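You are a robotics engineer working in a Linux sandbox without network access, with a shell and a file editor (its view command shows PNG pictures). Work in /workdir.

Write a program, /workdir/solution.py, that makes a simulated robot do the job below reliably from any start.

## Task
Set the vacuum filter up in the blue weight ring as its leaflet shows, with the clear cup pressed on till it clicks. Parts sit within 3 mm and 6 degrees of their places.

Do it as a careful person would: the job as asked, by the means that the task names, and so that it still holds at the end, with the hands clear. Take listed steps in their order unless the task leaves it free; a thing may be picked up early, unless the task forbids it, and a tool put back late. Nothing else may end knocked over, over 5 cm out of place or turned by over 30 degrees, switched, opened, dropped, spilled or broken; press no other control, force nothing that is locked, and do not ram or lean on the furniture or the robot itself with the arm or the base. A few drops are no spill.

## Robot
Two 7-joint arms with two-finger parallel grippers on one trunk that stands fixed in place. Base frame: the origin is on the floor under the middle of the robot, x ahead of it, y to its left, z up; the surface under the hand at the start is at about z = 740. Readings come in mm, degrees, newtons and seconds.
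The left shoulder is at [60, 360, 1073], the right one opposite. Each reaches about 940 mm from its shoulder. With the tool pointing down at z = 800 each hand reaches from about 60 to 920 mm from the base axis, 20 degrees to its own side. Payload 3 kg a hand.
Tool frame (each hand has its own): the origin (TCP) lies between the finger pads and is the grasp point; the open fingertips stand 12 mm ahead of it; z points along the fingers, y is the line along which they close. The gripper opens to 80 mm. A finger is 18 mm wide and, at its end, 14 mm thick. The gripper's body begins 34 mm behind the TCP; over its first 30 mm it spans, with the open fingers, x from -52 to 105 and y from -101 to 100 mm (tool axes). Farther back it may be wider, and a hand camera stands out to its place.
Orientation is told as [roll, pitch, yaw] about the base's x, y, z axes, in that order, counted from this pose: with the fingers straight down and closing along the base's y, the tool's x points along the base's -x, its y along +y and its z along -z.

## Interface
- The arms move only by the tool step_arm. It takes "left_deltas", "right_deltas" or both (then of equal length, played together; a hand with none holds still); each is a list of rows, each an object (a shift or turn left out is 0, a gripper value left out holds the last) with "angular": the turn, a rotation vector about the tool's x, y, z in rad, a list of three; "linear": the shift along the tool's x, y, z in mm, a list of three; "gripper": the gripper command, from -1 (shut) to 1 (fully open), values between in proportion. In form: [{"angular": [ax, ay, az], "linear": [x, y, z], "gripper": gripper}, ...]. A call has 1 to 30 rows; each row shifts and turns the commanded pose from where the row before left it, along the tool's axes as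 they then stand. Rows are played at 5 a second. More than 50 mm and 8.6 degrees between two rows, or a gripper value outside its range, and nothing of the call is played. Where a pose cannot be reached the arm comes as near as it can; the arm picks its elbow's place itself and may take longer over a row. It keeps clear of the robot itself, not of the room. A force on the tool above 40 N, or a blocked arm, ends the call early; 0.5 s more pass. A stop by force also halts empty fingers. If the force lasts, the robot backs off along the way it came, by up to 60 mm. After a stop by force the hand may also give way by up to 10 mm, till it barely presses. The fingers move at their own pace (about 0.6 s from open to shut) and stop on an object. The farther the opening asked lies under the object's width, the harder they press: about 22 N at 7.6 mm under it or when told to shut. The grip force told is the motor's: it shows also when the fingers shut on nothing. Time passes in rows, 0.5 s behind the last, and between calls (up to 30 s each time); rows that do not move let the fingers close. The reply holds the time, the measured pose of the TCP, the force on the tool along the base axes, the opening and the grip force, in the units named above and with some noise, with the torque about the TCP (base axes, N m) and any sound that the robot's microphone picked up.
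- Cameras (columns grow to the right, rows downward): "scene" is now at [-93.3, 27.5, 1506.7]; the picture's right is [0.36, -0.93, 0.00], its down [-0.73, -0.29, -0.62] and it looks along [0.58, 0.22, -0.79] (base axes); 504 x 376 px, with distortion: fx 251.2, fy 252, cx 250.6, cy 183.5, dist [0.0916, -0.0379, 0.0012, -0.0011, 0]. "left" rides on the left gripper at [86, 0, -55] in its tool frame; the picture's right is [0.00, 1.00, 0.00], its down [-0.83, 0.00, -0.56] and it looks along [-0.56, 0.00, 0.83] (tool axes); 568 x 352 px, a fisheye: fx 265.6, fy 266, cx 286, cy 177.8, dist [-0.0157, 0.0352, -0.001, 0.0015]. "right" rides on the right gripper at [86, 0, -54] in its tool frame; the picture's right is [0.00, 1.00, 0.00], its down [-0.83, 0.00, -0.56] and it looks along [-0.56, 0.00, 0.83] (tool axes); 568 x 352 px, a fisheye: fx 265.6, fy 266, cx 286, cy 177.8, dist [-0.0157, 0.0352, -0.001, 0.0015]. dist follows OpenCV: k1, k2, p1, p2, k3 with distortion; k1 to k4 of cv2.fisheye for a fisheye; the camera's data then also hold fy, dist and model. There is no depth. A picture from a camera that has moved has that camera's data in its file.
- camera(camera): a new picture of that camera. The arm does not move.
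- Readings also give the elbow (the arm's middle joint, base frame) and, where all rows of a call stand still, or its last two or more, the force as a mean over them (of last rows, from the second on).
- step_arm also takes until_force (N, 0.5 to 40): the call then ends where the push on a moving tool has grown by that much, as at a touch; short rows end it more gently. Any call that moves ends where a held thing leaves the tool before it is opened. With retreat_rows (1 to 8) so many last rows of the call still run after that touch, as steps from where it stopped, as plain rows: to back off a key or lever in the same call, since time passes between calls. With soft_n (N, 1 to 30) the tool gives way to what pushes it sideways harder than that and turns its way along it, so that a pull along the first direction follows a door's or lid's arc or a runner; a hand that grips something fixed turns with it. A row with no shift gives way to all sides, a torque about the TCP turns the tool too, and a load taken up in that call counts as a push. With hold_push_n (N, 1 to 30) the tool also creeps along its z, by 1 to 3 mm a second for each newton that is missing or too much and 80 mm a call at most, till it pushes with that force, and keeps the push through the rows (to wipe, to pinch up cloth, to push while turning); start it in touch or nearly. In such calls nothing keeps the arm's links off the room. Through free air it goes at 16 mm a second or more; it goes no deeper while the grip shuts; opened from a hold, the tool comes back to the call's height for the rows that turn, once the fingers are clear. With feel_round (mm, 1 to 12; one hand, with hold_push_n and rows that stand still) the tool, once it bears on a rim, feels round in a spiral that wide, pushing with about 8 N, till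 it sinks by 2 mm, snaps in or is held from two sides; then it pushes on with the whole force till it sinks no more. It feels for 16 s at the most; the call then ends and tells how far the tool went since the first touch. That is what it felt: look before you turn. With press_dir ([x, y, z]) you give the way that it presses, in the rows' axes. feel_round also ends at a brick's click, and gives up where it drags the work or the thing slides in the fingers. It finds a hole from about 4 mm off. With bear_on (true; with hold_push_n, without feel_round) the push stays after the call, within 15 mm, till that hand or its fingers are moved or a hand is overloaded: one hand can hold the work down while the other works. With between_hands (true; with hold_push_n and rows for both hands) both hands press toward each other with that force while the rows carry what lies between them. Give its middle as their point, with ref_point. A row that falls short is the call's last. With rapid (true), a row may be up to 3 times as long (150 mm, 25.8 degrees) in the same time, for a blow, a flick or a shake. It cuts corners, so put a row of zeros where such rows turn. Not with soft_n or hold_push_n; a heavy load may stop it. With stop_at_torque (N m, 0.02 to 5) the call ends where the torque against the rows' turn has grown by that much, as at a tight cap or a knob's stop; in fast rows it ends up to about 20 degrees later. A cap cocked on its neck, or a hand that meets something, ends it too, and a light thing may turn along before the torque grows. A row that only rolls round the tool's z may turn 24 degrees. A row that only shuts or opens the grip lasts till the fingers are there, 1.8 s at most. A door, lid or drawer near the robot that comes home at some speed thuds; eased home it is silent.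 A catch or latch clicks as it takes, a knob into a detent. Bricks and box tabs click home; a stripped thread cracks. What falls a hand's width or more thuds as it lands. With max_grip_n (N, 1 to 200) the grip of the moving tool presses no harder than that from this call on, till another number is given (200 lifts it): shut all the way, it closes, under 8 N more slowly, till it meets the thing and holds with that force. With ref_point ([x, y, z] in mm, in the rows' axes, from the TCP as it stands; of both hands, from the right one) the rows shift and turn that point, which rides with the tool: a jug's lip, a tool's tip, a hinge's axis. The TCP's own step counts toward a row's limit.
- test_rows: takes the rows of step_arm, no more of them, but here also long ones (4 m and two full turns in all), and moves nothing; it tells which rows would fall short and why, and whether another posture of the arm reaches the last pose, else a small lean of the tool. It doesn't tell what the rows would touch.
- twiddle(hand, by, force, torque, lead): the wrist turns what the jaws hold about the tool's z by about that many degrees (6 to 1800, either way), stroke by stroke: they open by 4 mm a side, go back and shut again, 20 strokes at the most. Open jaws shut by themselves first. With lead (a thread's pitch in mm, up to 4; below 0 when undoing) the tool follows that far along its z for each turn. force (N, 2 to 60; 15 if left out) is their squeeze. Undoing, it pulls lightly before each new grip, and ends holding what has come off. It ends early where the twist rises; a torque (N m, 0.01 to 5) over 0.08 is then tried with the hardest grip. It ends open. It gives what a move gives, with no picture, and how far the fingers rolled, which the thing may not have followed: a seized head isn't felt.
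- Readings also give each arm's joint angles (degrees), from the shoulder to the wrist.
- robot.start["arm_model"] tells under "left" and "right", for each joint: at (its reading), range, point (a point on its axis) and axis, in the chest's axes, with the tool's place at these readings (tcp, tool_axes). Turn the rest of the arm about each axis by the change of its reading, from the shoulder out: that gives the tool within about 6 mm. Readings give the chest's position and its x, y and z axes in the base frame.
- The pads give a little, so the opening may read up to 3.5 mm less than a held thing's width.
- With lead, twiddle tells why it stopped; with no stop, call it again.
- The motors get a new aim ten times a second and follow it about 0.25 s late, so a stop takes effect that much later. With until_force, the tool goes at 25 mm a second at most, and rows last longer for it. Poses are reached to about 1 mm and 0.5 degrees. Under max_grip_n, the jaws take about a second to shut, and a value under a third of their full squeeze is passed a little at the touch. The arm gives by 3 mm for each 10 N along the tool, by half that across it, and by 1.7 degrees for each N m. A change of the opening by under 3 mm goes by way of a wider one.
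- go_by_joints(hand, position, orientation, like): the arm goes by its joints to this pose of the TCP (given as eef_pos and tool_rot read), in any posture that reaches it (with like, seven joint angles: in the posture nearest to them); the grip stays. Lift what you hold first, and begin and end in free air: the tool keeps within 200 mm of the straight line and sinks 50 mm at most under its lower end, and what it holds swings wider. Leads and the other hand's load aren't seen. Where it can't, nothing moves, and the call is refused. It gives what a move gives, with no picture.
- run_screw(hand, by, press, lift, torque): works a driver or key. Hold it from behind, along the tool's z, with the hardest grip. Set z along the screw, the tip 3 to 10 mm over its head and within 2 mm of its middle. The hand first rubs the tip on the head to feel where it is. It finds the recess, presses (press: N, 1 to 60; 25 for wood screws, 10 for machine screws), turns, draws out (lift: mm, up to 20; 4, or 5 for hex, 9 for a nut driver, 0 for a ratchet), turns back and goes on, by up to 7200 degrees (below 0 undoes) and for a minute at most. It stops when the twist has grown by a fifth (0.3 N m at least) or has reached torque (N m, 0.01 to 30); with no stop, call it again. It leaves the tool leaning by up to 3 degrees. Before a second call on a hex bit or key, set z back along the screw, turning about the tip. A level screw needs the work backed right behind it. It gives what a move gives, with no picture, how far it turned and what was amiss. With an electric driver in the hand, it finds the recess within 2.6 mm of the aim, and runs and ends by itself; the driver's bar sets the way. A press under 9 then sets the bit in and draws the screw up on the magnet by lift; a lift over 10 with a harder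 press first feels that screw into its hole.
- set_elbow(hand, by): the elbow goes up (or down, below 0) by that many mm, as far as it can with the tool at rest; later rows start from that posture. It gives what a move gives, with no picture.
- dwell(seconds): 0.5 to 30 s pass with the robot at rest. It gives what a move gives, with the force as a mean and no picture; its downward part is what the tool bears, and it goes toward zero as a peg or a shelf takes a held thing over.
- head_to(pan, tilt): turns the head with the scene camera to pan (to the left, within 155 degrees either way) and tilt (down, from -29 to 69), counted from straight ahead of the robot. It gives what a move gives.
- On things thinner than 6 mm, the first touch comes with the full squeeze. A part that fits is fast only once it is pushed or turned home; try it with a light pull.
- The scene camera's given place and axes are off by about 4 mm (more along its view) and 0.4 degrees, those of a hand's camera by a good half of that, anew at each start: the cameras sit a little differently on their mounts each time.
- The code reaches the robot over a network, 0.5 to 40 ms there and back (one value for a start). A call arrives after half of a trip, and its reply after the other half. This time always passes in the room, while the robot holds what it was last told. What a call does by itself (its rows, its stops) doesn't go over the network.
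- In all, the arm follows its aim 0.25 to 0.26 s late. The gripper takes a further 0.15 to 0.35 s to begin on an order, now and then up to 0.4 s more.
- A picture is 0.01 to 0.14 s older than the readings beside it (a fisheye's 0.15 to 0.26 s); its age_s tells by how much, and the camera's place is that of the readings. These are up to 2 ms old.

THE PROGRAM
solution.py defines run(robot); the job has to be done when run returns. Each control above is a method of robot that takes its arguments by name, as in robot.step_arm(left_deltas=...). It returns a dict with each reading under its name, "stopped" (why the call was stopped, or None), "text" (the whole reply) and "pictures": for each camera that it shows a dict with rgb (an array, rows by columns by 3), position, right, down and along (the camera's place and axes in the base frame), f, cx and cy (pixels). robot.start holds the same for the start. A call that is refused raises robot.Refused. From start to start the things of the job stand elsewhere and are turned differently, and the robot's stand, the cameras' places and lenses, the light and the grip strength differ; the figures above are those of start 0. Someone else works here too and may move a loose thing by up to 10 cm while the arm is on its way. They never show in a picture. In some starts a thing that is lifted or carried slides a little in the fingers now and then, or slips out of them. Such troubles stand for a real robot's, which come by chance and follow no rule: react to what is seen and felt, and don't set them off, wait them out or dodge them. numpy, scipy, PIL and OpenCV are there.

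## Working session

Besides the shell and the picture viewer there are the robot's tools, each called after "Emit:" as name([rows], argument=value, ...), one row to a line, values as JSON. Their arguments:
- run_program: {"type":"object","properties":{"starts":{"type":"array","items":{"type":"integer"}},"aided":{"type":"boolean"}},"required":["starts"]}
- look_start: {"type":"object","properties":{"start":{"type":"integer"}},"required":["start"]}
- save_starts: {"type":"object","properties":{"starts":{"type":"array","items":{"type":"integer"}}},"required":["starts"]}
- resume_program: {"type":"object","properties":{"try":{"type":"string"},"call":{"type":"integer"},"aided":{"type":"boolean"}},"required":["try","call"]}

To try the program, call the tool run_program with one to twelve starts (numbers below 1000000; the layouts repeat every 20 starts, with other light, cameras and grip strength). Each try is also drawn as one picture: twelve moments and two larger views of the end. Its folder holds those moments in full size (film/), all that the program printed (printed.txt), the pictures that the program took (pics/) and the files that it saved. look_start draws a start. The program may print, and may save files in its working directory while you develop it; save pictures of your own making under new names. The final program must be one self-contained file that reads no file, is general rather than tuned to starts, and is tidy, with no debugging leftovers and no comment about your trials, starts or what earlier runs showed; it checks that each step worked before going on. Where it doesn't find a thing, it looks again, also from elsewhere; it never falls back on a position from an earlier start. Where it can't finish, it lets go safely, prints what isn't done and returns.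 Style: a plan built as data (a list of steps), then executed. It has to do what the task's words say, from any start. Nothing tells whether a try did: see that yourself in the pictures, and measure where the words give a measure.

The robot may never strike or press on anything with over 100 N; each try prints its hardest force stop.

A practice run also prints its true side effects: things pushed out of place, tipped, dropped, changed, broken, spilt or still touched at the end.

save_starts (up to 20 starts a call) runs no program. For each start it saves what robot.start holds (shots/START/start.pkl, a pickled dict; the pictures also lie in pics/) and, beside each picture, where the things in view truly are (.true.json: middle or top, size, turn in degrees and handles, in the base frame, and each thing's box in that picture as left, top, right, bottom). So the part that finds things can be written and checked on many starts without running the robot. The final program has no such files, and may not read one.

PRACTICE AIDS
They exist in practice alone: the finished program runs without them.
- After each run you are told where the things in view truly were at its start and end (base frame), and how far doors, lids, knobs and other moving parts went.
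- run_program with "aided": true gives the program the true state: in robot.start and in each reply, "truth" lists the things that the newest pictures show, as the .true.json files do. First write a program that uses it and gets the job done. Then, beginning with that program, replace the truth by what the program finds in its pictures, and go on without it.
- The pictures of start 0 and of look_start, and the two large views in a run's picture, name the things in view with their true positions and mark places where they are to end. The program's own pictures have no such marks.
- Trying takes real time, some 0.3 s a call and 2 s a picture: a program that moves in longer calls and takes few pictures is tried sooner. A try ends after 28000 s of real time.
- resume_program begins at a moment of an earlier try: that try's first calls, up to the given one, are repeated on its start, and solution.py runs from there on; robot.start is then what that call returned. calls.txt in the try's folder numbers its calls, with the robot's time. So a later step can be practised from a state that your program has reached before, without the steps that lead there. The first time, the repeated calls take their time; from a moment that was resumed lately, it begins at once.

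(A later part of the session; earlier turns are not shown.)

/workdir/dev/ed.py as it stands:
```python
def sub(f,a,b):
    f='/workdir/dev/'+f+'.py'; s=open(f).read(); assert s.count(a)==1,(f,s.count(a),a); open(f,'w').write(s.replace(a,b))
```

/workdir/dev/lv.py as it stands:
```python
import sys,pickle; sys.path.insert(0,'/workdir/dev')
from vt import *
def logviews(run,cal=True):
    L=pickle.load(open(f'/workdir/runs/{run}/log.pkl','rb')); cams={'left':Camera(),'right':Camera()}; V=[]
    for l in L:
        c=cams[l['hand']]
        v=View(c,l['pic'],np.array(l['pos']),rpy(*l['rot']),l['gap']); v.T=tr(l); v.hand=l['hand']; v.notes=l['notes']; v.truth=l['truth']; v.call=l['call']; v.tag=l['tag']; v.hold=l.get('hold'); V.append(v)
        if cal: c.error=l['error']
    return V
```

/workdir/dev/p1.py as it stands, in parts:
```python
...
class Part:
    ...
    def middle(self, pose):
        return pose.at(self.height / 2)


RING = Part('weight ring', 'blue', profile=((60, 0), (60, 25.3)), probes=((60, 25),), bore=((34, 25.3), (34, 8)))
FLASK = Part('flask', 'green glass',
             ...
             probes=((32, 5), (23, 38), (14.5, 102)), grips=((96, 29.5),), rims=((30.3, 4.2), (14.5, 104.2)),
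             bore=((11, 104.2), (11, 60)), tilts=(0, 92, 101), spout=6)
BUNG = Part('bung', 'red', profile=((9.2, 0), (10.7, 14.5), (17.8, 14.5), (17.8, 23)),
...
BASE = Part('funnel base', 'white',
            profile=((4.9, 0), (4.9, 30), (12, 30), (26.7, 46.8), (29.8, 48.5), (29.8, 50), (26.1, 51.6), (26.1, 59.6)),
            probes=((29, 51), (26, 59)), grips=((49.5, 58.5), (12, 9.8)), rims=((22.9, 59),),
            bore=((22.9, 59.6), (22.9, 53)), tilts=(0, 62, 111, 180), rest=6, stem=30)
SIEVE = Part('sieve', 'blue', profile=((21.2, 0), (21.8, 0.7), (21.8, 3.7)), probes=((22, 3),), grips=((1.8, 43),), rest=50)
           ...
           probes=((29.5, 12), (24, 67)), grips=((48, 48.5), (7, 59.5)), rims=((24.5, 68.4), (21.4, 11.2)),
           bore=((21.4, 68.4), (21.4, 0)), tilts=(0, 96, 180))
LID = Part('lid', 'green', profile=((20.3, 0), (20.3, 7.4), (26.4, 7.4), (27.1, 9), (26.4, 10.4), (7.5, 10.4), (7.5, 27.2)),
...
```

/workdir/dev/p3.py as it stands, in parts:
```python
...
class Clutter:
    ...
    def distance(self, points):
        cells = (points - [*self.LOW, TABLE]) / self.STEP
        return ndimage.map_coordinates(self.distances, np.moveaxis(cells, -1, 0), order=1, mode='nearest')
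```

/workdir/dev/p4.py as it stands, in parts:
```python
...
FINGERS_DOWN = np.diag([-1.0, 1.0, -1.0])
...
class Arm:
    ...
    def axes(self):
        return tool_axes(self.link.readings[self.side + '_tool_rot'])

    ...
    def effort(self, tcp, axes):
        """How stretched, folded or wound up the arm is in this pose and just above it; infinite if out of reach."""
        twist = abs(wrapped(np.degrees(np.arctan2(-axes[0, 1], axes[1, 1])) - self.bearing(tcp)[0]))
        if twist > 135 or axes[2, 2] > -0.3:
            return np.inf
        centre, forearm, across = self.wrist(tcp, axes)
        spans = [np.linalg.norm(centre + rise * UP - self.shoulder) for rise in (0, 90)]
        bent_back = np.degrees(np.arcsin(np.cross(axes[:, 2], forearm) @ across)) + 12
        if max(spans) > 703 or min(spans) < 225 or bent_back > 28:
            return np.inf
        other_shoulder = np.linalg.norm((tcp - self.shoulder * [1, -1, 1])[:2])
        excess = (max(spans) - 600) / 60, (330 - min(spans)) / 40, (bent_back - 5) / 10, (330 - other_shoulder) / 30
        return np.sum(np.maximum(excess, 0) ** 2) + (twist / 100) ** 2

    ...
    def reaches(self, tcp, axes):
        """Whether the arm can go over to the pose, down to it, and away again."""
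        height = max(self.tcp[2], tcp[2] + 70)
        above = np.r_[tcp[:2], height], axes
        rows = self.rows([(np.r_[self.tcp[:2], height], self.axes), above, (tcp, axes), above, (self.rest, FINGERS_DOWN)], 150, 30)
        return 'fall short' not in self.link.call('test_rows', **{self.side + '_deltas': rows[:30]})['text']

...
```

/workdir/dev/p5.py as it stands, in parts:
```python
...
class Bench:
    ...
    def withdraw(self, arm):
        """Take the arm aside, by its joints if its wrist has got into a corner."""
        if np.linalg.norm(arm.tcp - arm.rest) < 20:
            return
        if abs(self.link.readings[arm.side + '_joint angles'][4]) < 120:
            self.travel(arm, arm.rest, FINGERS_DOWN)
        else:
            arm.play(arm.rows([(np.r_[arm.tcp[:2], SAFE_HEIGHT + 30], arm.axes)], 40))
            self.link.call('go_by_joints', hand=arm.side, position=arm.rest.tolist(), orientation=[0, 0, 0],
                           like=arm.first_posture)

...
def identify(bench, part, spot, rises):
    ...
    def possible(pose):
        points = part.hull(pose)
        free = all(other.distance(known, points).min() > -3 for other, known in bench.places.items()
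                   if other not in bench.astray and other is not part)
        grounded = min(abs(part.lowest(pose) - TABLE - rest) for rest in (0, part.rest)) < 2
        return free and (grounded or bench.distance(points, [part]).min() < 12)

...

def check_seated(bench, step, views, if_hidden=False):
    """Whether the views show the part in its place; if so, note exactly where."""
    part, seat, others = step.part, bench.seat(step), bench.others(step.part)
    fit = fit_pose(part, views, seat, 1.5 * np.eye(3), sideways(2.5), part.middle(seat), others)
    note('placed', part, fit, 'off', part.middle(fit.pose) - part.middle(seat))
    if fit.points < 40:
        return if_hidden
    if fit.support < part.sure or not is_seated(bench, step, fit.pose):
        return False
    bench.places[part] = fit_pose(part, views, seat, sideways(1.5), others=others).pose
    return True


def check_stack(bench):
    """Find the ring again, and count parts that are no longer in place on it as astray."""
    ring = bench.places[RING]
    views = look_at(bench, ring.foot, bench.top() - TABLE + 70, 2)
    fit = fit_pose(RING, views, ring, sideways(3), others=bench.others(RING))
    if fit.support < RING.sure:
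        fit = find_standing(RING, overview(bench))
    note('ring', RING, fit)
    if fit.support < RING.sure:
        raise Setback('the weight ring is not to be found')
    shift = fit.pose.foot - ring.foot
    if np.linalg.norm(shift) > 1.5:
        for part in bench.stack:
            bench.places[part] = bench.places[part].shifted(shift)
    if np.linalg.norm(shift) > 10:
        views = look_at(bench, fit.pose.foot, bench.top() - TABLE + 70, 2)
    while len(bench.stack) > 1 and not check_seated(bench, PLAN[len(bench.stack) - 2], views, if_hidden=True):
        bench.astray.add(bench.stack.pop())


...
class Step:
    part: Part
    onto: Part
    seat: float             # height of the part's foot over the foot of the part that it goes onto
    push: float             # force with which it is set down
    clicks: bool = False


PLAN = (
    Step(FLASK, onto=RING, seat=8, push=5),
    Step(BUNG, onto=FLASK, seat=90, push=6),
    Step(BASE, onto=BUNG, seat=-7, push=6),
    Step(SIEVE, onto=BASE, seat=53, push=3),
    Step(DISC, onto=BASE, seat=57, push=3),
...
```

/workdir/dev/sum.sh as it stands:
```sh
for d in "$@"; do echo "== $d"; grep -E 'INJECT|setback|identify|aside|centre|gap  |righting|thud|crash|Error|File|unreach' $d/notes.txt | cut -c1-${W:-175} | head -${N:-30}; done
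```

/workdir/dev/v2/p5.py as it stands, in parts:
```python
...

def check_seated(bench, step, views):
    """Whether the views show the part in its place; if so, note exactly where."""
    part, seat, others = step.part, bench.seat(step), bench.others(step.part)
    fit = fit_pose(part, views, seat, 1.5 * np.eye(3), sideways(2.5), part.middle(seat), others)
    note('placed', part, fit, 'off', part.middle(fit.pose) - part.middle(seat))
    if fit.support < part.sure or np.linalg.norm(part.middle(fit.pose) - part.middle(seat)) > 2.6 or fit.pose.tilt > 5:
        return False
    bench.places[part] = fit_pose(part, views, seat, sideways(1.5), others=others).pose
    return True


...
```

```bash
cd /workdir; sh dev/sum.sh runs/023_*; grep -h -E 'placed' runs/023_*/notes.txt | cut -c1-170
```

```text
== runs/023_start60
  58 v14  setback              the flask is no longer where it was
  97 v22  identify flask       sup 0.65/930 foot [741.8  58.6 740. ] tilt 0.0 err [-0.3  0.1  0.1] ttilt 0 at [741.9  59.1] share 0.89
   INJECT offset sieve [ 2.9 -2.1 67.1] tool [ -3.5  -0.3 -67.1]
   INJECT offset filter disc [ 4.3  3.8 65.7] tool [ -1.9   5.3 -65.7]
 274 v44  setback              the filter disc does not sit right
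 300 v49  identify sieve       sup 0.87/212 foot [511.6 159.5 891.8] tilt 3.9 err [4.5 3.5 7.6] ttilt 0 at [507.6 156.7] share 0.00
 328 v55  identify sieve       sup 0.45/319 foot [361.7 194.6 753.6] tilt 26.1 err [-145.8   38.  -130.8] ttilt 0 at [361.8 202.1] share 0.00
 342 v58  identify sieve       sup 0.39/383 foot [463.7 -52.3 776.6] tilt 16.1 err [ -43.7 -208.7 -107.6] ttilt 0 at [471.8 -35.4] share 0.00
 367 v64  unreach              right [322.5 336.8 865. ] [  0.    0.  167.9] right hand would fall short: row 7, 8, 9, 10, 11 (row 7: the arm would meet the other arm; short b
 380 v67  identify sieve       sup 0.15/331 foot [233.9 362.  790. ] tilt 0.0 err [-273.1  206.   -94.1] ttilt 0 at [215. 360.] share 0.33
 397 v70  identify sieve       sup 0.25/293 foot [300.8 521.8 753.1] tilt 44.6 err [-207.4  365.5 -131.6] ttilt 0 at [302.5 545. ] share 0.00
 411 v73  identify sieve       sup 0.63/271 foot [832.6 154.9 760.8] tilt 98.0 err [ 323.7   -1.  -125.5] ttilt 0 at [800. 155.] share 0.65
 423 v75  unreach              right [355.3 361.8 865. ] [  0.    0.  160.7] right hand would fall short: row 5, 6, 7 (row 5: the arm would meet the other arm; short by 9.0 mm
 424 v75  unreach              right [279.7 388.2 865. ] [  0.    0.  -19.3] right hand would fall short: row 4, 5, 6, 7 (row 4: the arm would meet the other arm; short by 2.0
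 428 v75  setback              the right arm does not get to [ 305.  335. 1080.]
 433 v75  unreach              right [481.3 126.  960.6] [ 0.   0.  49.1] right hand would fall short: row 1, 2, 3, 4 (row 1: the arm would meet the other arm; short by 61.0 m
 434 v75  unreach              right [469.7 143.2 960.6] [ 0.   0.  19.1] right hand would fall short: row 1, 2, 3, 4 (row 1: the arm would meet the other arm; short by 61.0 m
 435 v75  unreach              right [500.  117.  960.6] [ 0.   0.  79.1] right hand would fall short: row 1, 2, 3, 4, 5 (row 1: the arm would meet the other arm; short by 61.
 436 v75  unreach              right [468.3 163.8 960.6] [  0.    0.  -10.9] right hand would fall short: row 1, 2, 3, 4, 5, 6, 7, 8, 9 (row 1: the arm would meet the other ar
 437 v75  unreach              right [520.6 118.4 960.6] [  0.    0.  109.1] right hand would fall short: row 1, 2, 3, 4, 5, 6, 7, 8 (row 1: the arm would meet the other arm; 
 438 v75  unreach              right [537.8 130.  960.6] [  0.    0.  139.1] right hand would fall short: row 1, 2, 3, 4, 5, 6, 7, 8 (row 1: the arm would meet the other arm; 
 439 v75  unreach              right [477.3 182.4 960.6] [  0.    0.  -40.9] right hand would fall short: row 1, 2, 3, 4, 5, 6, 7, 8, 9, 10 (row 1: the arm would meet the othe
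 440 v75  unreach              right [435.5  73.1 960.6] [ 0.   0.  49.1] right hand would fall short: row 1, 2, 3, 4 (row 1: the arm would meet the other arm; short by 61.0 m
 441 v75  unreach              right [ 481.3  126.  1000.6] [ 0.   0.  49.1] right hand would fall short: row 1, 2, 3, 4, 5, 6, 7, 8 (row 1: the arm would meet the other arm; 
 442 v75  unreach              right [494.5 194.  960.6] [  0.    0.  -70.9] right hand would fall short: row 1, 2, 3, 4, 5, 6, 7, 8, 9, 10, 11 (row 1: the arm would meet the 
 443 v75  unreach              right [546.8 148.7 960.6] [  0.    0.  169.1] right hand would fall short: row 1, 2, 3, 4, 5, 6, 7, 8, 9, 10 (row 1: the arm would meet the othe
 444 v75  unreach              right [ 469.7  143.2 1000.6] [ 0.   0.  19.1] right hand would fall short: row 1, 2, 3, 4, 5, 6, 7, 8 (row 1: the arm would meet the other arm; 
 445 v75  unreach              right [ 500.   117.  1000.6] [ 0.   0.  79.1] right hand would fall short: row 1, 2, 3, 4, 5, 6, 7, 8, 9 (row 1: the arm would meet the other ar
 446 v75  unreach              right [403.6 120.3 960.6] [ 0.   0.  19.1] right hand would fall short: row 1, 2, 3 (row 1: the arm would meet the other arm; short by 61.0 mm a
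 447 v75  unreach              right [486.7  48.2 960.6] [ 0.   0.  79.1] right hand would fall short: row 1, 2, 3, 4 (row 1: the arm would meet the other arm; short by 61.0 m
== runs/023_start62
   INJECT offset sieve [-5.1 -5.5 67.5] tool [  6.9  -0.8 -67.5]
   INJECT offset filter disc [ 3.  -3.  66.9] tool [ -4.1   1.6 -66.9]
 251 v37  setback              the filter disc does not sit right
 277 v42  identify sieve       sup 0.97/197 foot [517.4  43.  893.4] tilt 10.0 err [ 3.1 -1.9  9.2] ttilt 0 at [514.6  44.3] share 0.00
 302 v48  identify sieve       sup 0.44/337 foot [ 388.4 -149.1  753.3] tilt 20.2 err [-125.5 -194.7 -130.9] ttilt 0 at [ 391.9 -143.7] share 0.00
 321 v51  identify sieve       sup 0.31/417 foot [ 529.4 -100.9  812.5] tilt 82.7 err [  15.4 -147.7  -73.2] ttilt 0 at [ 541.9 -126.2] share 0.14
 356 v60  identify sieve       sup 0.58/370 foot [ 446.1 -442.3  766. ] tilt 47.5 err [ -68.9 -486.4 -118.7] ttilt 0 at [ 435. -425.] share 0.76
 372 v63  identify sieve       sup 0.33/221 foot [277.2 553.5 761.3] tilt 85.4 err [-235.   508.4 -124.5] ttilt 0 at [270.  527.5] share 0.00
 387 v66  identify sieve       sup 0.43/343 foot [ 440.9 -433.4  740. ] tilt 0.0 err [ -73.1 -478.4 -144.1] ttilt 0 at [ 467.5 -462.5] share 0.46
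 402 v69  identify sieve       sup 0.14/401 foot [223.3 143.8 790. ] tilt 0.0 err [-290.7   98.8  -94.1] ttilt 0 at [217.5 130. ] share 0.33
 402 v69  setback              the sieve is not to be found
 428 v74  identify sieve       sup 0.90/174 foot [517.4  42.5 893. ] tilt 10.4 err [ 3.1 -2.3  8.8] ttilt 0 at [514.6  44.6] share 0.00
 453 v80  identify sieve       sup 0.52/333 foot [ 387.1 -149.   753.8] tilt 21.4 err [-126.9 -194.7 -130.5] ttilt 0 at [ 391.9 -143.7] share 0.00
 466 v83  identify sieve       sup 0.40/331 foot [ 452.3 -119.5  760.5] tilt 68.5 err [ -61.6 -166.2 -124.8] ttilt 0 at [ 471.9 -126.2] share 0.00
 491 v89  unreach              right [297.9 369.3 865. ] [  0.   0. 106.] right hand would fall short: row 8, 9, 10, 11, 12, 13 (row 8: the arm would meet the other arm; short
 492 v89  unreach              right [297.9 369.3 905. ] [  0.   0. 106.] right hand would fall short: row 8, 9, 10, 11, 12, 13 (row 8: the arm would meet the other arm; short
 493 v89  unreach              right [297.9 369.3 945. ] [  0.   0. 106.] right hand would fall short: row 8, 9, 10, 11 (row 8: the arm would meet the other arm; short by 95.0
 494 v89  unreach              right [241.  368.2 865. ] [ 0.  0. 76.] right hand would fall short: row 8, 9, 10, 11, 12, 13 (row 8: the arm would meet the other arm; short by
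 495 v89  unreach              right [241.  368.2 905. ] [ 0.  0. 76.] right hand would fall short: row 8, 9, 10, 11, 12, 13 (row 8: the arm would meet the other arm; short by
 496 v89  unreach              right [241.  368.2 945. ] [ 0.  0. 76.] right hand would fall short: row 8, 9, 10, 11 (row 8: the arm would meet the other arm; short by 129.0 m
 497 v89  unreach              right [241.  368.2 995. ] [ 0.  0. 76.] right hand would fall short: row 8, 9, 10, 11 (row 8: the arm would meet the other arm; short by 129.0 m
 498 v89  unreach              right [191.1 395.8 865. ] [ 0.  0. 46.] right hand would fall short: row 7, 8, 9, 10, 11, 12, 13 (row 7: the arm would meet the other arm; short
 499 v89  unreach              right [191.1 395.8 905. ] [ 0.  0. 46.] right hand would fall short: row 7, 8, 9, 10, 11, 12, 13 (row 7: the arm would meet the other arm; short
 500 v89  unreach              right [297.9 369.3 865. ] [  0.   0. 106.] right hand would fall short: row 8, 9, 10, 11, 12, 13 (row 8: the arm would meet the other arm; short
 501 v89  unreach              right [297.9 369.3 905. ] [  0.   0. 106.] right hand would fall short: row 8, 9, 10, 11, 12, 13 (row 8: the arm would meet the other arm; short
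 502 v89  unreach              right [297.9 369.3 945. ] [  0.   0. 106.] right hand would fall short: row 8, 9, 10, 11 (row 8: the arm would meet the other arm; short by 95.0
 503 v89  unreach              right [241.  368.2 865. ] [ 0.  0. 76.] right hand would fall short: row 8, 9, 10, 11, 12, 13 (row 8: the arm would meet the other arm; short by
 504 v89  unreach              right [241.  368.2 905. ] [ 0.  0. 76.] right hand would fall short: row 8, 9, 10, 11, 12, 13 (row 8: the arm would meet the other arm; short by
 505 v89  unreach              right [241.  368.2 945. ] [ 0.  0. 76.] right hand would fall short: row 8, 9, 10, 11 (row 8: the arm would meet the other arm; short by 129.0 m
 506 v89  unreach              right [241.  368.2 995. ] [ 0.  0. 76.] right hand would fall short: row 8, 9, 10, 11 (row 8: the arm would meet the other arm; short by 129.0 m
 128 v26  placed   flask       sup 0.70/303 foot [507.  155.5 748.9] tilt 0.0 err [-1.1  0.   1. ] ttilt 0 true [508.1 155.5 800. ] off [-0.5 -0.7  0.9]
 160 v30  placed   bung        sup 0.99/123 foot [508.  156.1 838. ] tilt 0.3 err [-0.1  0.1  0.5] ttilt 0 true [508. 156. 849.] off [0.5 0.7 0. ]
 196 v34  placed   funnel base sup 0.79/261 foot [508.1 157.2 830.6] tilt 0.5 err [-0.1  0.1 -0.6] ttilt 0 true [508. 157. 861.] off [ 0.2  1.2 -0.4]
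 228 v38  placed   sieve       sup 0.95/87 foot [507.1 156.8 883.3] tilt 1.6 err [ 0.  -0.2 -0.9] ttilt 0 true [507. 157. 886.] off [-0.4  0.1 -0.7]
 265 v42  placed   filter disc sup 0.89/139 foot [511.1 160.1 890.9] tilt 4.8 err [-1.1  0.9  0.9] ttilt 6 true [512. 159. 893.] off [3.3 3.4 2.9]
 274 v44  placed   filter disc sup 0.90/265 foot [512.1 159.5 889.8] tilt 5.9 err [-0.1  0.3 -0.2] ttilt 6 true [512. 159. 893.] off [4.2 2.7 1.8]
 287 v46  placed   sieve       sup 0.80/127 foot [508.  154.6 886.1] tilt 5.8 err [ 1.1 -1.3  2. ] ttilt 0 true [507. 156. 886.] off [ 0.5 -1.9  2.1]
 287 v46  placed   funnel base sup 0.83/278 foot [507.9 154.7 831.7] tilt 2.3 err [-0.3 -0.1  0.4] ttilt 0 true [508. 156. 861.] off [-0.  -0.   0.6]
  87 v17  placed   flask       sup 0.63/291 foot [512.7  45.3 749.8] tilt 0.3 err [-1.3  0.9  1.9] ttilt 0 true [513.8  44.6 800. ] off [-1.3  1.5  1.8]
  96 v19  placed   flask       sup 0.65/483 foot [514.   44.5 748.7] tilt 0.3 err [0.2 0.1 0.8] ttilt 0 true [513.8  44.6 800. ] off [0.2 0.7 0.7]
 135 v23  placed   bung        sup 0.90/131 foot [514.3  44.5 838.1] tilt 0.1 err [ 0.3 -0.4  0.6] ttilt 0 true [514.  45. 849.] off [0.8 0.  0.1]
 171 v27  placed   funnel base sup 0.87/268 foot [514.4  44.3 831. ] tilt 0.1 err [-0.6  0.3 -0.2] ttilt 0 true [515.  44. 861.] off [ 0.4 -0.7 -0. ]
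 202 v31  placed   sieve       sup 0.95/88 foot [514.9  44.1 883.5] tilt 0.9 err [ 0.9  0.1 -0.7] ttilt 0 true [514.  44. 886.] off [ 0.1 -0.2 -0.5]
 243 v35  placed   filter disc sup 0.92/136 foot [517.3  42.8 890.7] tilt 4.6 err [-0.9 -0.1  0.7] ttilt 5 true [518.  43. 893.] off [ 2.3 -1.2  2.7]
 251 v37  placed   filter disc sup 0.84/263 foot [518.1  42.5 889.7] tilt 3.9 err [-0.1 -0.5 -0.3] ttilt 5 true [518.  43. 893.] off [ 3.1 -1.6  1.7]
 264 v39  placed   sieve       sup 0.68/143 foot [515.7  41.3 886.2] tilt 2.7 err [ 1.7 -3.6  2. ] ttilt 0 true [514.  45. 886.] off [ 0.9 -2.7  2.2]
 264 v39  placed   funnel base sup 0.81/286 foot [513.9  44.3 831.8] tilt 0.5 err [-0.8  0.5  0.6] ttilt 0 true [515.  44. 861.] off [ 0.2 -0.5  0.8]
 415 v71  placed   funnel base sup 0.74/288 foot [514.7  45.4 831.2] tilt 1.0 err [-0.3  0.9  0. ] ttilt 0 true [515.  44. 861.] off [ 0.6 -0.1  0.2]
 575 v100 placed   funnel base sup 0.84/282 foot [514.5  45.2 831.6] tilt 0.6 err [-0.5  0.9  0.4] ttilt 0 true [515.  44. 861.] off [ 0.5 -0.1  0.6]
```

```bash
cd /workdir/dev; python3 - <<'EOF'
from ed import sub
sub('p1',", bore=((34, 25.3), (34, 8)))",")")
sub('p1',"bore=((11, 104.2), (11, 60)), ","")
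sub('p1',"bore=((21.4, 68.4), (21.4, 0)), ","")
sub('p5',"""        free = all(other.distance(known, points).min() > -3 for other, known in bench.places.items()
""","""        upper = points[points[:, 2] >= part.middle(pose)[2]]
        free = all(other.distance(known, upper).min() > -3 for other, known in bench.places.items()
""")
sub('p4',"""        if twist > 135 or axes[2, 2] > -0.3:
            return np.inf
""","""        other_arm = np.linalg.norm((np.array([self.shoulder, self.rest]) * [1, -1, 1] - tcp)[:, :2], axis=1).min()
        if twist > 135 or axes[2, 2] > -0.3 or other_arm < 250:
            return np.inf
""")
sub('p4',"""        other_shoulder = np.linalg.norm((tcp - self.shoulder * [1, -1, 1])[:2])
""","")
sub('p4',"(330 - other_shoulder) / 30","(320 - other_arm) / 30")
sub('p5',"""        if abs(self.link.readings[arm.side + '_joint angles'][4]) < 120:""","""        if abs(self.link.readings[arm.side + '_joint angles'][4]) < 120 and arm.reaches(arm.rest, FINGERS_DOWN):""")
sub('p5',"by its joints if its wrist has got into a corner","by its joints if it has got into a corner")
sub('p5','''def check_seated(bench, step, views, if_hidden=False):''','''def check_seated(bench, step, views):''')
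sub('p5',"""    if fit.points < 40:
        return if_hidden
    if fit.support < part.sure or""","""    if fit.support < part.sure or""")
sub('p5',"""    while len(bench.stack) > 1 and not check_seated(bench, PLAN[len(bench.stack) - 2], views, if_hidden=True):
        bench.astray.add(bench.stack.pop())
""","""    for step in reversed(PLAN[:len(bench.stack) - 1]):
        if not step.covered:
            if check_seated(bench, step, views):
                break
            while step.part in bench.stack:
                bench.astray.add(bench.stack.pop())
""")
sub('p5',"""    clicks: bool = False
""","""    clicks: bool = False
    covered: bool = False   # hidden by the next part, and safe as long as the one under it is
""")
sub('p5',"Step(SIEVE, onto=BASE, seat=53, push=3)","Step(SIEVE, onto=BASE, seat=53, push=3, covered=True)")
EOF
cat t10.py | head -40
```

```text
import sys,time; sys.path.insert(0,'/workdir/dev')
from lv import *
for run in sys.argv[1:]:
    V=logviews(run)
    for tn,p in TN.items():
        C=[v for v in V if v.tag=='close '+p.name]
        if not C: continue
        t=[q for q in C[0].truth if q['name']==tn][0]; t0=time.time()
        f=any_pose(p,C[::2],np.array(t['centre'][:2])+[11,-8],(0,7),())
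        print(run,p.name,'sup %.2f/%d tilt %.1f true %d'%(f.support,f.points,f.pose.tilt,t['tilt']),p.middle(f.pose)-t['centre'],'low %.1f'%(p.lowest(f.pose)-TABLE),'%.1fs'%(time.time()-t0))
```

```bash
cd /workdir/dev && wc -l p*.py && cat p1.py
```

```text
  301 p1.py
  199 p2.py
   63 p3.py
  212 p4.py
  657 p5.py
   76 p9.py
   27 prof.py
 1535 total
"""Set up the vacuum filter in its weight ring, as the leaflet shows.

Lengths are in mm and angles in degrees, in the robot's base frame. Every part is a body of
revolution; the hand cameras find it by its colour and measure it by its outline.
"""
import re
from dataclasses import dataclass, replace
from functools import cached_property
from itertools import product

import cv2
import numpy as np
from scipy import ndimage, signal
from scipy.spatial.transform import Rotation

TABLE = 740.0
UP = np.array([0.0, 0.0, 1.0])


# ------------------------------------------------------------------------------------ the parts

@dataclass(frozen=True)
class Part:
    name: str
    colour: str
    profile: tuple      # outer shape: (radius, height over the foot), from the foot upward
    probes: tuple       # slices (radius, height) that show the colour, the widest first
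    grips: tuple = ()   # bands (height, width) to hold it by; only the first leaves its seat free
    rims: tuple = ()    # circles (radius, height) that show inside the outline
    bore: tuple = ()    # the recess in its top: (radius, height), from the top downward
    tilts: tuple = (0,)  # at which it comes to rest on a table
    rest: float = 0.0   # height of the foot over the table where the part is laid out
    stem: float = 0.0   # the length that sticks in its stand
    spout: float = 0.0  # how far a side arm stands out of the profile

    @property
    def height(self):
        return self.profile[-1][1]

    @property
    def radius(self):
        return max(r for r, _ in self.profile)

    @property
    def flat(self):
        """Plates are the same on both sides."""
        return self.height < 8

    @property
    def sure(self):
        """The share of its outline that the pictures have to bear out."""
        return 0.36 if 'glass' in self.colour else 0.55

    @cached_property
    def _distances(self):
        section = np.zeros((4 * int(self.height + 100), 8 * int(self.radius + 50)), np.uint8)
        middle = section.shape[1] // 2
        side = [(4 * r, 4 * (h + 50)) for r, h in self.profile + self.bore]
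        corners = [(middle + r, h) for r, h in side] + [(middle - r, h) for r, h in side[::-1]]
        cv2.fillPoly(section, [np.round(corners).astype(np.int32)], 1)
        inside, outside = ndimage.distance_transform_edt(section), ndimage.distance_transform_edt(1 - section)
        return (outside - np.maximum(inside - 1, 0))[:, middle:] / 4

    def distance(self, pose, points):
        """How far each point is from the part (below 0 inside it; only true up to 50)."""
        local = (points - pose.foot) @ pose.frame
        cells = [4 * (local[..., 2] + 50), 4 * np.hypot(local[..., 0], local[..., 1])]
        return ndimage.map_coordinates(self._distances, cells, order=1, mode='nearest')

    def hull(self, pose):
        """Points on the circles of the profile."""
        angles = np.linspace(0, 2 * np.pi, 16, endpoint=False)
        return pose.place(np.array([(r * np.cos(a), r * np.sin(a), h) for r, h in self.profile for a in angles]))

    def lowest(self, pose):
        return min(pose.at(h)[2] - r * np.hypot(*pose.axis[:2]) for r, h in self.profile)

    def middle(self, pose):
        return pose.at(self.height / 2)


RING = Part('weight ring', 'blue', profile=((60, 0), (60, 25.3)), probes=((60, 25),))
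FLASK = Part('flask', 'green glass',
             profile=((30.6, 0), (32.9, 3), (32.6, 11.5), (14.9, 69.4), (14.8, 104.2)),
             probes=((32, 5), (23, 38), (14.5, 102)), grips=((96, 29.5),), rims=((30.3, 4.2), (14.5, 104.2)),
             tilts=(0, 92, 101), spout=6)
BUNG = Part('bung', 'red', profile=((9.2, 0), (10.7, 14.5), (17.8, 14.5), (17.8, 23)),
            probes=((18, 19),), grips=((19, 35.5), (6, 19.5)), rims=((5.5, 22),), bore=((6.3, 23), (5, 21.5), (5, 10)),
            tilts=(0, 60, 90, 180))
BASE = Part('funnel base', 'white',
            profile=((4.9, 0), (4.9, 30), (12, 30), (26.7, 46.8), (29.8, 48.5), (29.8, 50), (26.1, 51.6), (26.1, 59.6)),
            probes=((29, 51), (26, 59)), grips=((49.5, 58.5), (12, 9.8)), rims=((22.9, 59),),
            bore=((22.9, 59.6), (22.9, 53)), tilts=(0, 62, 111, 180), rest=6, stem=30)
SIEVE = Part('sieve', 'blue', profile=((21.2, 0), (21.8, 0.7), (21.8, 3.7)), probes=((22, 3),), grips=((1.8, 43),), rest=50)
DISC = Part('filter disc', 'cream', profile=((21.2, 0), (21.7, 0.7), (21.7, 6)), probes=((22, 4),), grips=((3, 43),), rest=50)
CUP = Part('cup', 'blue glass', profile=((29.8, 0), (29.8, 15.8), (24.5, 16.5), (24.5, 68.4)),
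           probes=((29.5, 12), (24, 67)), grips=((48, 48.5), (7, 59.5)), rims=((24.5, 68.4), (21.4, 11.2)),
           tilts=(0, 96, 180))
LID = Part('lid', 'green', profile=((20.3, 0), (20.3, 7.4), (26.4, 7.4), (27.1, 9), (26.4, 10.4), (7.5, 10.4), (7.5, 27.2)),
           probes=((27, 8),), grips=((21.5, 15), (9, 53.5), (3, 40.5)), tilts=(0, 138, 180))


@dataclass
class Pose:
    """Where a part is: the middle of its foot, and its axes (the third is the one it is round about)."""
    foot: np.ndarray
    frame: np.ndarray

    @property
    def axis(self):
        return self.frame[:, 2]

    @property
    def tilt(self):
        return angle_between(self.axis, UP)

    def at(self, height):
        return self.foot + height * self.axis

    def place(self, points):
        return self.foot + points @ self.frame.T

    def shifted(self, by):
        return Pose(self.foot + by, self.frame)

    def spun(self, angle):
        return Pose(self.foot, self.frame @ leaning(0, angle))


def unit(v):
    return v / (np.linalg.norm(v, axis=-1, keepdims=True) + 1e-12)


def angle_between(a, b):
    return float(np.degrees(np.arccos(np.clip(np.dot(unit(a), unit(b)), -1, 1))))


def turn(rotvec):
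    return Rotation.from_rotvec(rotvec, degrees=True).as_matrix()


def ramp(value, low, high):
    return np.clip((value - low) / (high - low), 0, 1)


def upright(xy, z):
    return Pose(np.array([xy[0], xy[1], z], float), np.eye(3))


def leaning(tilt, heading):
    """Axes whose third leans from the vertical toward the heading, and whose second is level."""
    (ct, ch), (st, sh) = np.cos(np.radians([tilt, heading])), np.sin(np.radians([tilt, heading]))
    return np.array([[ch * ct, -sh, ch * st], [sh * ct, ch, sh * st], [-st, 0, ct]])


# --------------------------------------------------------------------------------- the pictures

class Camera:
    """A hand camera: how it sits on the tool, and how the bare table looks in it."""
    PLACE = np.array([85.7, 0.0, -54.0])
    AXES = Rotation.from_euler('xyz', [-34.2, 0, 90], degrees=True).as_matrix()

    def __init__(self):
        self.error = np.zeros(6)
        self.table_rgb = None

    def mount(self):
        return self.PLACE + self.error[:3], self.AXES @ turn(self.error[3:])


class View:
    """One picture of a hand camera, placed by the tool's own readings."""

    def __init__(self, camera, picture, tcp, axes, gap):
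        self.camera, self.lens, self.tcp, self.axes, self.gap = camera, picture, tcp, axes, gap
        self.rgb = picture['rgb'].astype(np.float32) + 4
        self.clear = self._clear_of_hand()
        if camera.table_rgb is None:
            camera.table_rgb = self._table_colour()
        red, green, blue = np.moveaxis(self.rgb / camera.table_rgb, -1, 0)
        self.slopes = self._slopes(np.dstack([red - green, blue - green, (red + green + blue) / 3]))
        red, green, blue = np.moveaxis(np.log(cv2.GaussianBlur(self.rgb, (0, 0), 0.9) / camera.table_rgb), -1, 0)
        self.tones = red - green, blue - green, (red + green + blue) / 3

    @property
    def eye(self):
        return self.tcp + self.axes @ self.camera.mount()[0]

    def project(self, points):
        place, axes = self.camera.mount()
        ray = ((points - self.tcp) @ self.axes - place) @ axes
        off = np.hypot(ray[..., 0], ray[..., 1]) + 1e-9
        theta = np.minimum(np.arctan2(off, ray[..., 2]), 1.5)
        scale = theta * np.polyval([*self.lens['dist'][3::-1], 1], theta ** 2) / off
        return np.stack([self.lens['f'] * scale * ray[..., 0] + self.lens['cx'],
                         self.lens['fy'] * scale * ray[..., 1] + self.lens['cy']], -1)

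    @staticmethod
    def sample(image, pixels):
        pixels = pixels.astype(np.float32)
        return cv2.remap(image, pixels[..., 0], pixels[..., 1], cv2.INTER_LINEAR)

    def lookup(self, image, points):
        return ndimage.map_coordinates(image, self.project(points).T[::-1], order=0)

    def _clear_of_hand(self):
        """1 where the picture shows the room, 0 on the hand itself and beyond the lens's rim."""
        rows, cols = np.indices(self.rgb.shape[:2])
        clear = (np.hypot(cols - self.lens['cx'], rows - self.lens['cy']) < 288) & (rows < 325)
        clear = clear.astype(np.uint8)
        for side in (-1, 1):
            inner = self.gap / 2 - 3
            corners = np.array([(x, side * y, z) for x in (-13, 14)
                                for y, z in ((inner, 15), (inner + 24, 15), (inner, -40), (125, -30))])
            hull = cv2.convexHull(self.project(self.tcp + corners @ self.axes.T).round().astype(np.int32))
            cv2.fillConvexPoly(clear, hull, 0)
        return clear.astype(np.float32)

    def _slopes(self, image):
        """The image's gradients across and down, in units of each channel's grain."""
        smooth = cv2.GaussianBlur(image, (0, 0), 0.9)
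        slopes = [cv2.Sobel(smooth, -1, 1, 0), cv2.Sobel(smooth, -1, 0, 1)]
        grain = 2.5 * np.percentile(np.abs(slopes[0][self.clear > 0]), 35, axis=0).astype(np.float32) + 1e-3
        return [slope / grain for slope in slopes]

    def _table_colour(self):
        """The mean of the grey pixels that lie around the hand on the table's plane."""
        pixels = self.project(grid_points(self.tcp[:2] - 200, self.tcp[:2] + 200, 4, TABLE))
        colours = self.sample(cv2.blur(self.rgb, (5, 5)), pixels)[self.sample(self.clear, pixels) > 0.99]
        logs = np.log(colours)
        middle = np.median(logs[np.ptp(logs, axis=1) < 0.35], axis=0)
        for spread in (0.06, 0.03):
            middle = logs[(np.ptp(logs - middle, axis=1) < spread) & (abs(logs - middle).mean(1) < 0.25)].mean(0)
        return np.exp(middle).astype(np.float32)

    def shows(self, colour):
        """For each pixel, how much it looks like that colour (about 0 to 1)."""
        rg, bg, light = self.tones
        if colour == 'blue':
            return ramp(bg, 0.2, 0.45) * ramp(bg - rg, 0.3, 0.6) * ramp(bg + rg, -0.2, 0.0)
        if colour == 'red':
            return ramp(rg, 0.35, 0.7) * ramp(bg, -0.7, -0.5)
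        if colour == 'green':
            return ramp(-rg, 0.15, 0.45) * ramp(-bg, 0.15, 0.4)
        if colour == 'cream':
            return ramp(np.hypot(rg - 0.07, bg + 0.19), 0.11, 0.06) * ramp(light, -0.1, 0.6)
        if colour == 'white':
            return ramp(np.hypot(rg - 0.02, bg + 0.03), 0.09, 0.05) * ramp(light, -0.1, 0.4)
        if colour == 'paper':
            return ramp(abs(rg), 0.16, 0.12) * ramp(abs(bg), 0.19, 0.15) * ramp(light, -0.1, 0.1)
        if colour == 'table':
            return ramp(np.hypot(rg, bg), 0.07, 0.045) * ramp(light, -0.9, -0.7) * ramp(light, 0.5, 0.4)
        tint = {'green glass': (-0.085, -0.028), 'blue glass': (-0.042, 0.01)}[colour]
        along = (rg * tint[0] + bg * tint[1]) / np.dot(tint, tint)
        return np.clip(along, 0, 1) * ramp(np.hypot(rg - tint[0], bg - tint[1]), 0.075, 0.03) * ramp(light, -0.7, -0.45)


def grid_points(low, high, step, z):
    xs, ys = np.meshgrid(np.arange(low[0], high[0], step), np.arange(low[1], high[1], step), indexing='ij')
    return np.dstack([xs, ys, np.full(xs.shape, z)])


def disc_mean(image, outer, inner=-1.0, order=0):
    """The mean of an image over a disc or an annulus around each cell (radii in cells).

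    With order 2 the image holds doubled gradient angles, and the mean tells how well they run round the cell.
    """
    span = np.arange(-int(outer) - 1, int(outer) + 2)
    spoke = span[:, None] + 1j * span
    kernel = ramp(abs(spoke), outer + 0.5, outer - 0.5) * ramp(abs(spoke), inner - 0.5, inner + 0.5)
    kernel = kernel / kernel.sum() * np.exp(-1j * order * np.angle(spoke))
    return signal.fftconvolve(image, kernel if order else kernel.real, 'same').real


def likely_places(part, views, z, low, high, step=2.5):
    """Places in the box where the colours and round edges suit the part, upright with its foot at z: best first."""
    border = int(part.radius / step) + 5
    low, high = np.subtract(low, border * step), np.add(high, border * step)
    total = weight = 0.0
    for view in views:
        shown = view.shows(part.colour).astype(np.float32)
        seen, score = [], 0.0
        for radius, height in part.probes:
            pixels = view.project(grid_points(low, high, step, z + height))
            clear = view.sample(view.clear, pixels)
            layer = view.sample(shown, pixels) * clear
            if not seen:
                band = (radius + 12) / step, (radius + 4) / step
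                score = -disc_mean(layer, *band) / (disc_mean(clear, *band) + 0.02)
            seen.append(disc_mean(clear, radius / step))
            slopes = np.gradient(view.sample(view.tones[2], pixels))
            doubled = (slopes[0] + 1j * slopes[1]) ** 2
            rounded = disc_mean(clear * doubled / (abs(doubled) + 2e-4), radius / step + 0.7, radius / step - 0.7, 2)
            inside = disc_mean(layer, (radius - 1) / step) / (seen[-1] + 0.02)
            score = score + (inside + ndimage.maximum_filter(rounded, 2)) / len(part.probes)
        trust = ramp(np.mean(seen, axis=0), 0.6, 0.95)
        total, weight = total + trust * score, weight + trust
    score = total / np.maximum(weight, 1.0)
    best = (score == ndimage.maximum_filter(score, 13)) & (score > 0.1)
    cells = border + np.argwhere(best[border:-border, border:-border])
    return sorted(((float(score[tuple(cell)]), low + step * cell) for cell in cells), key=lambda place: -place[0])
```

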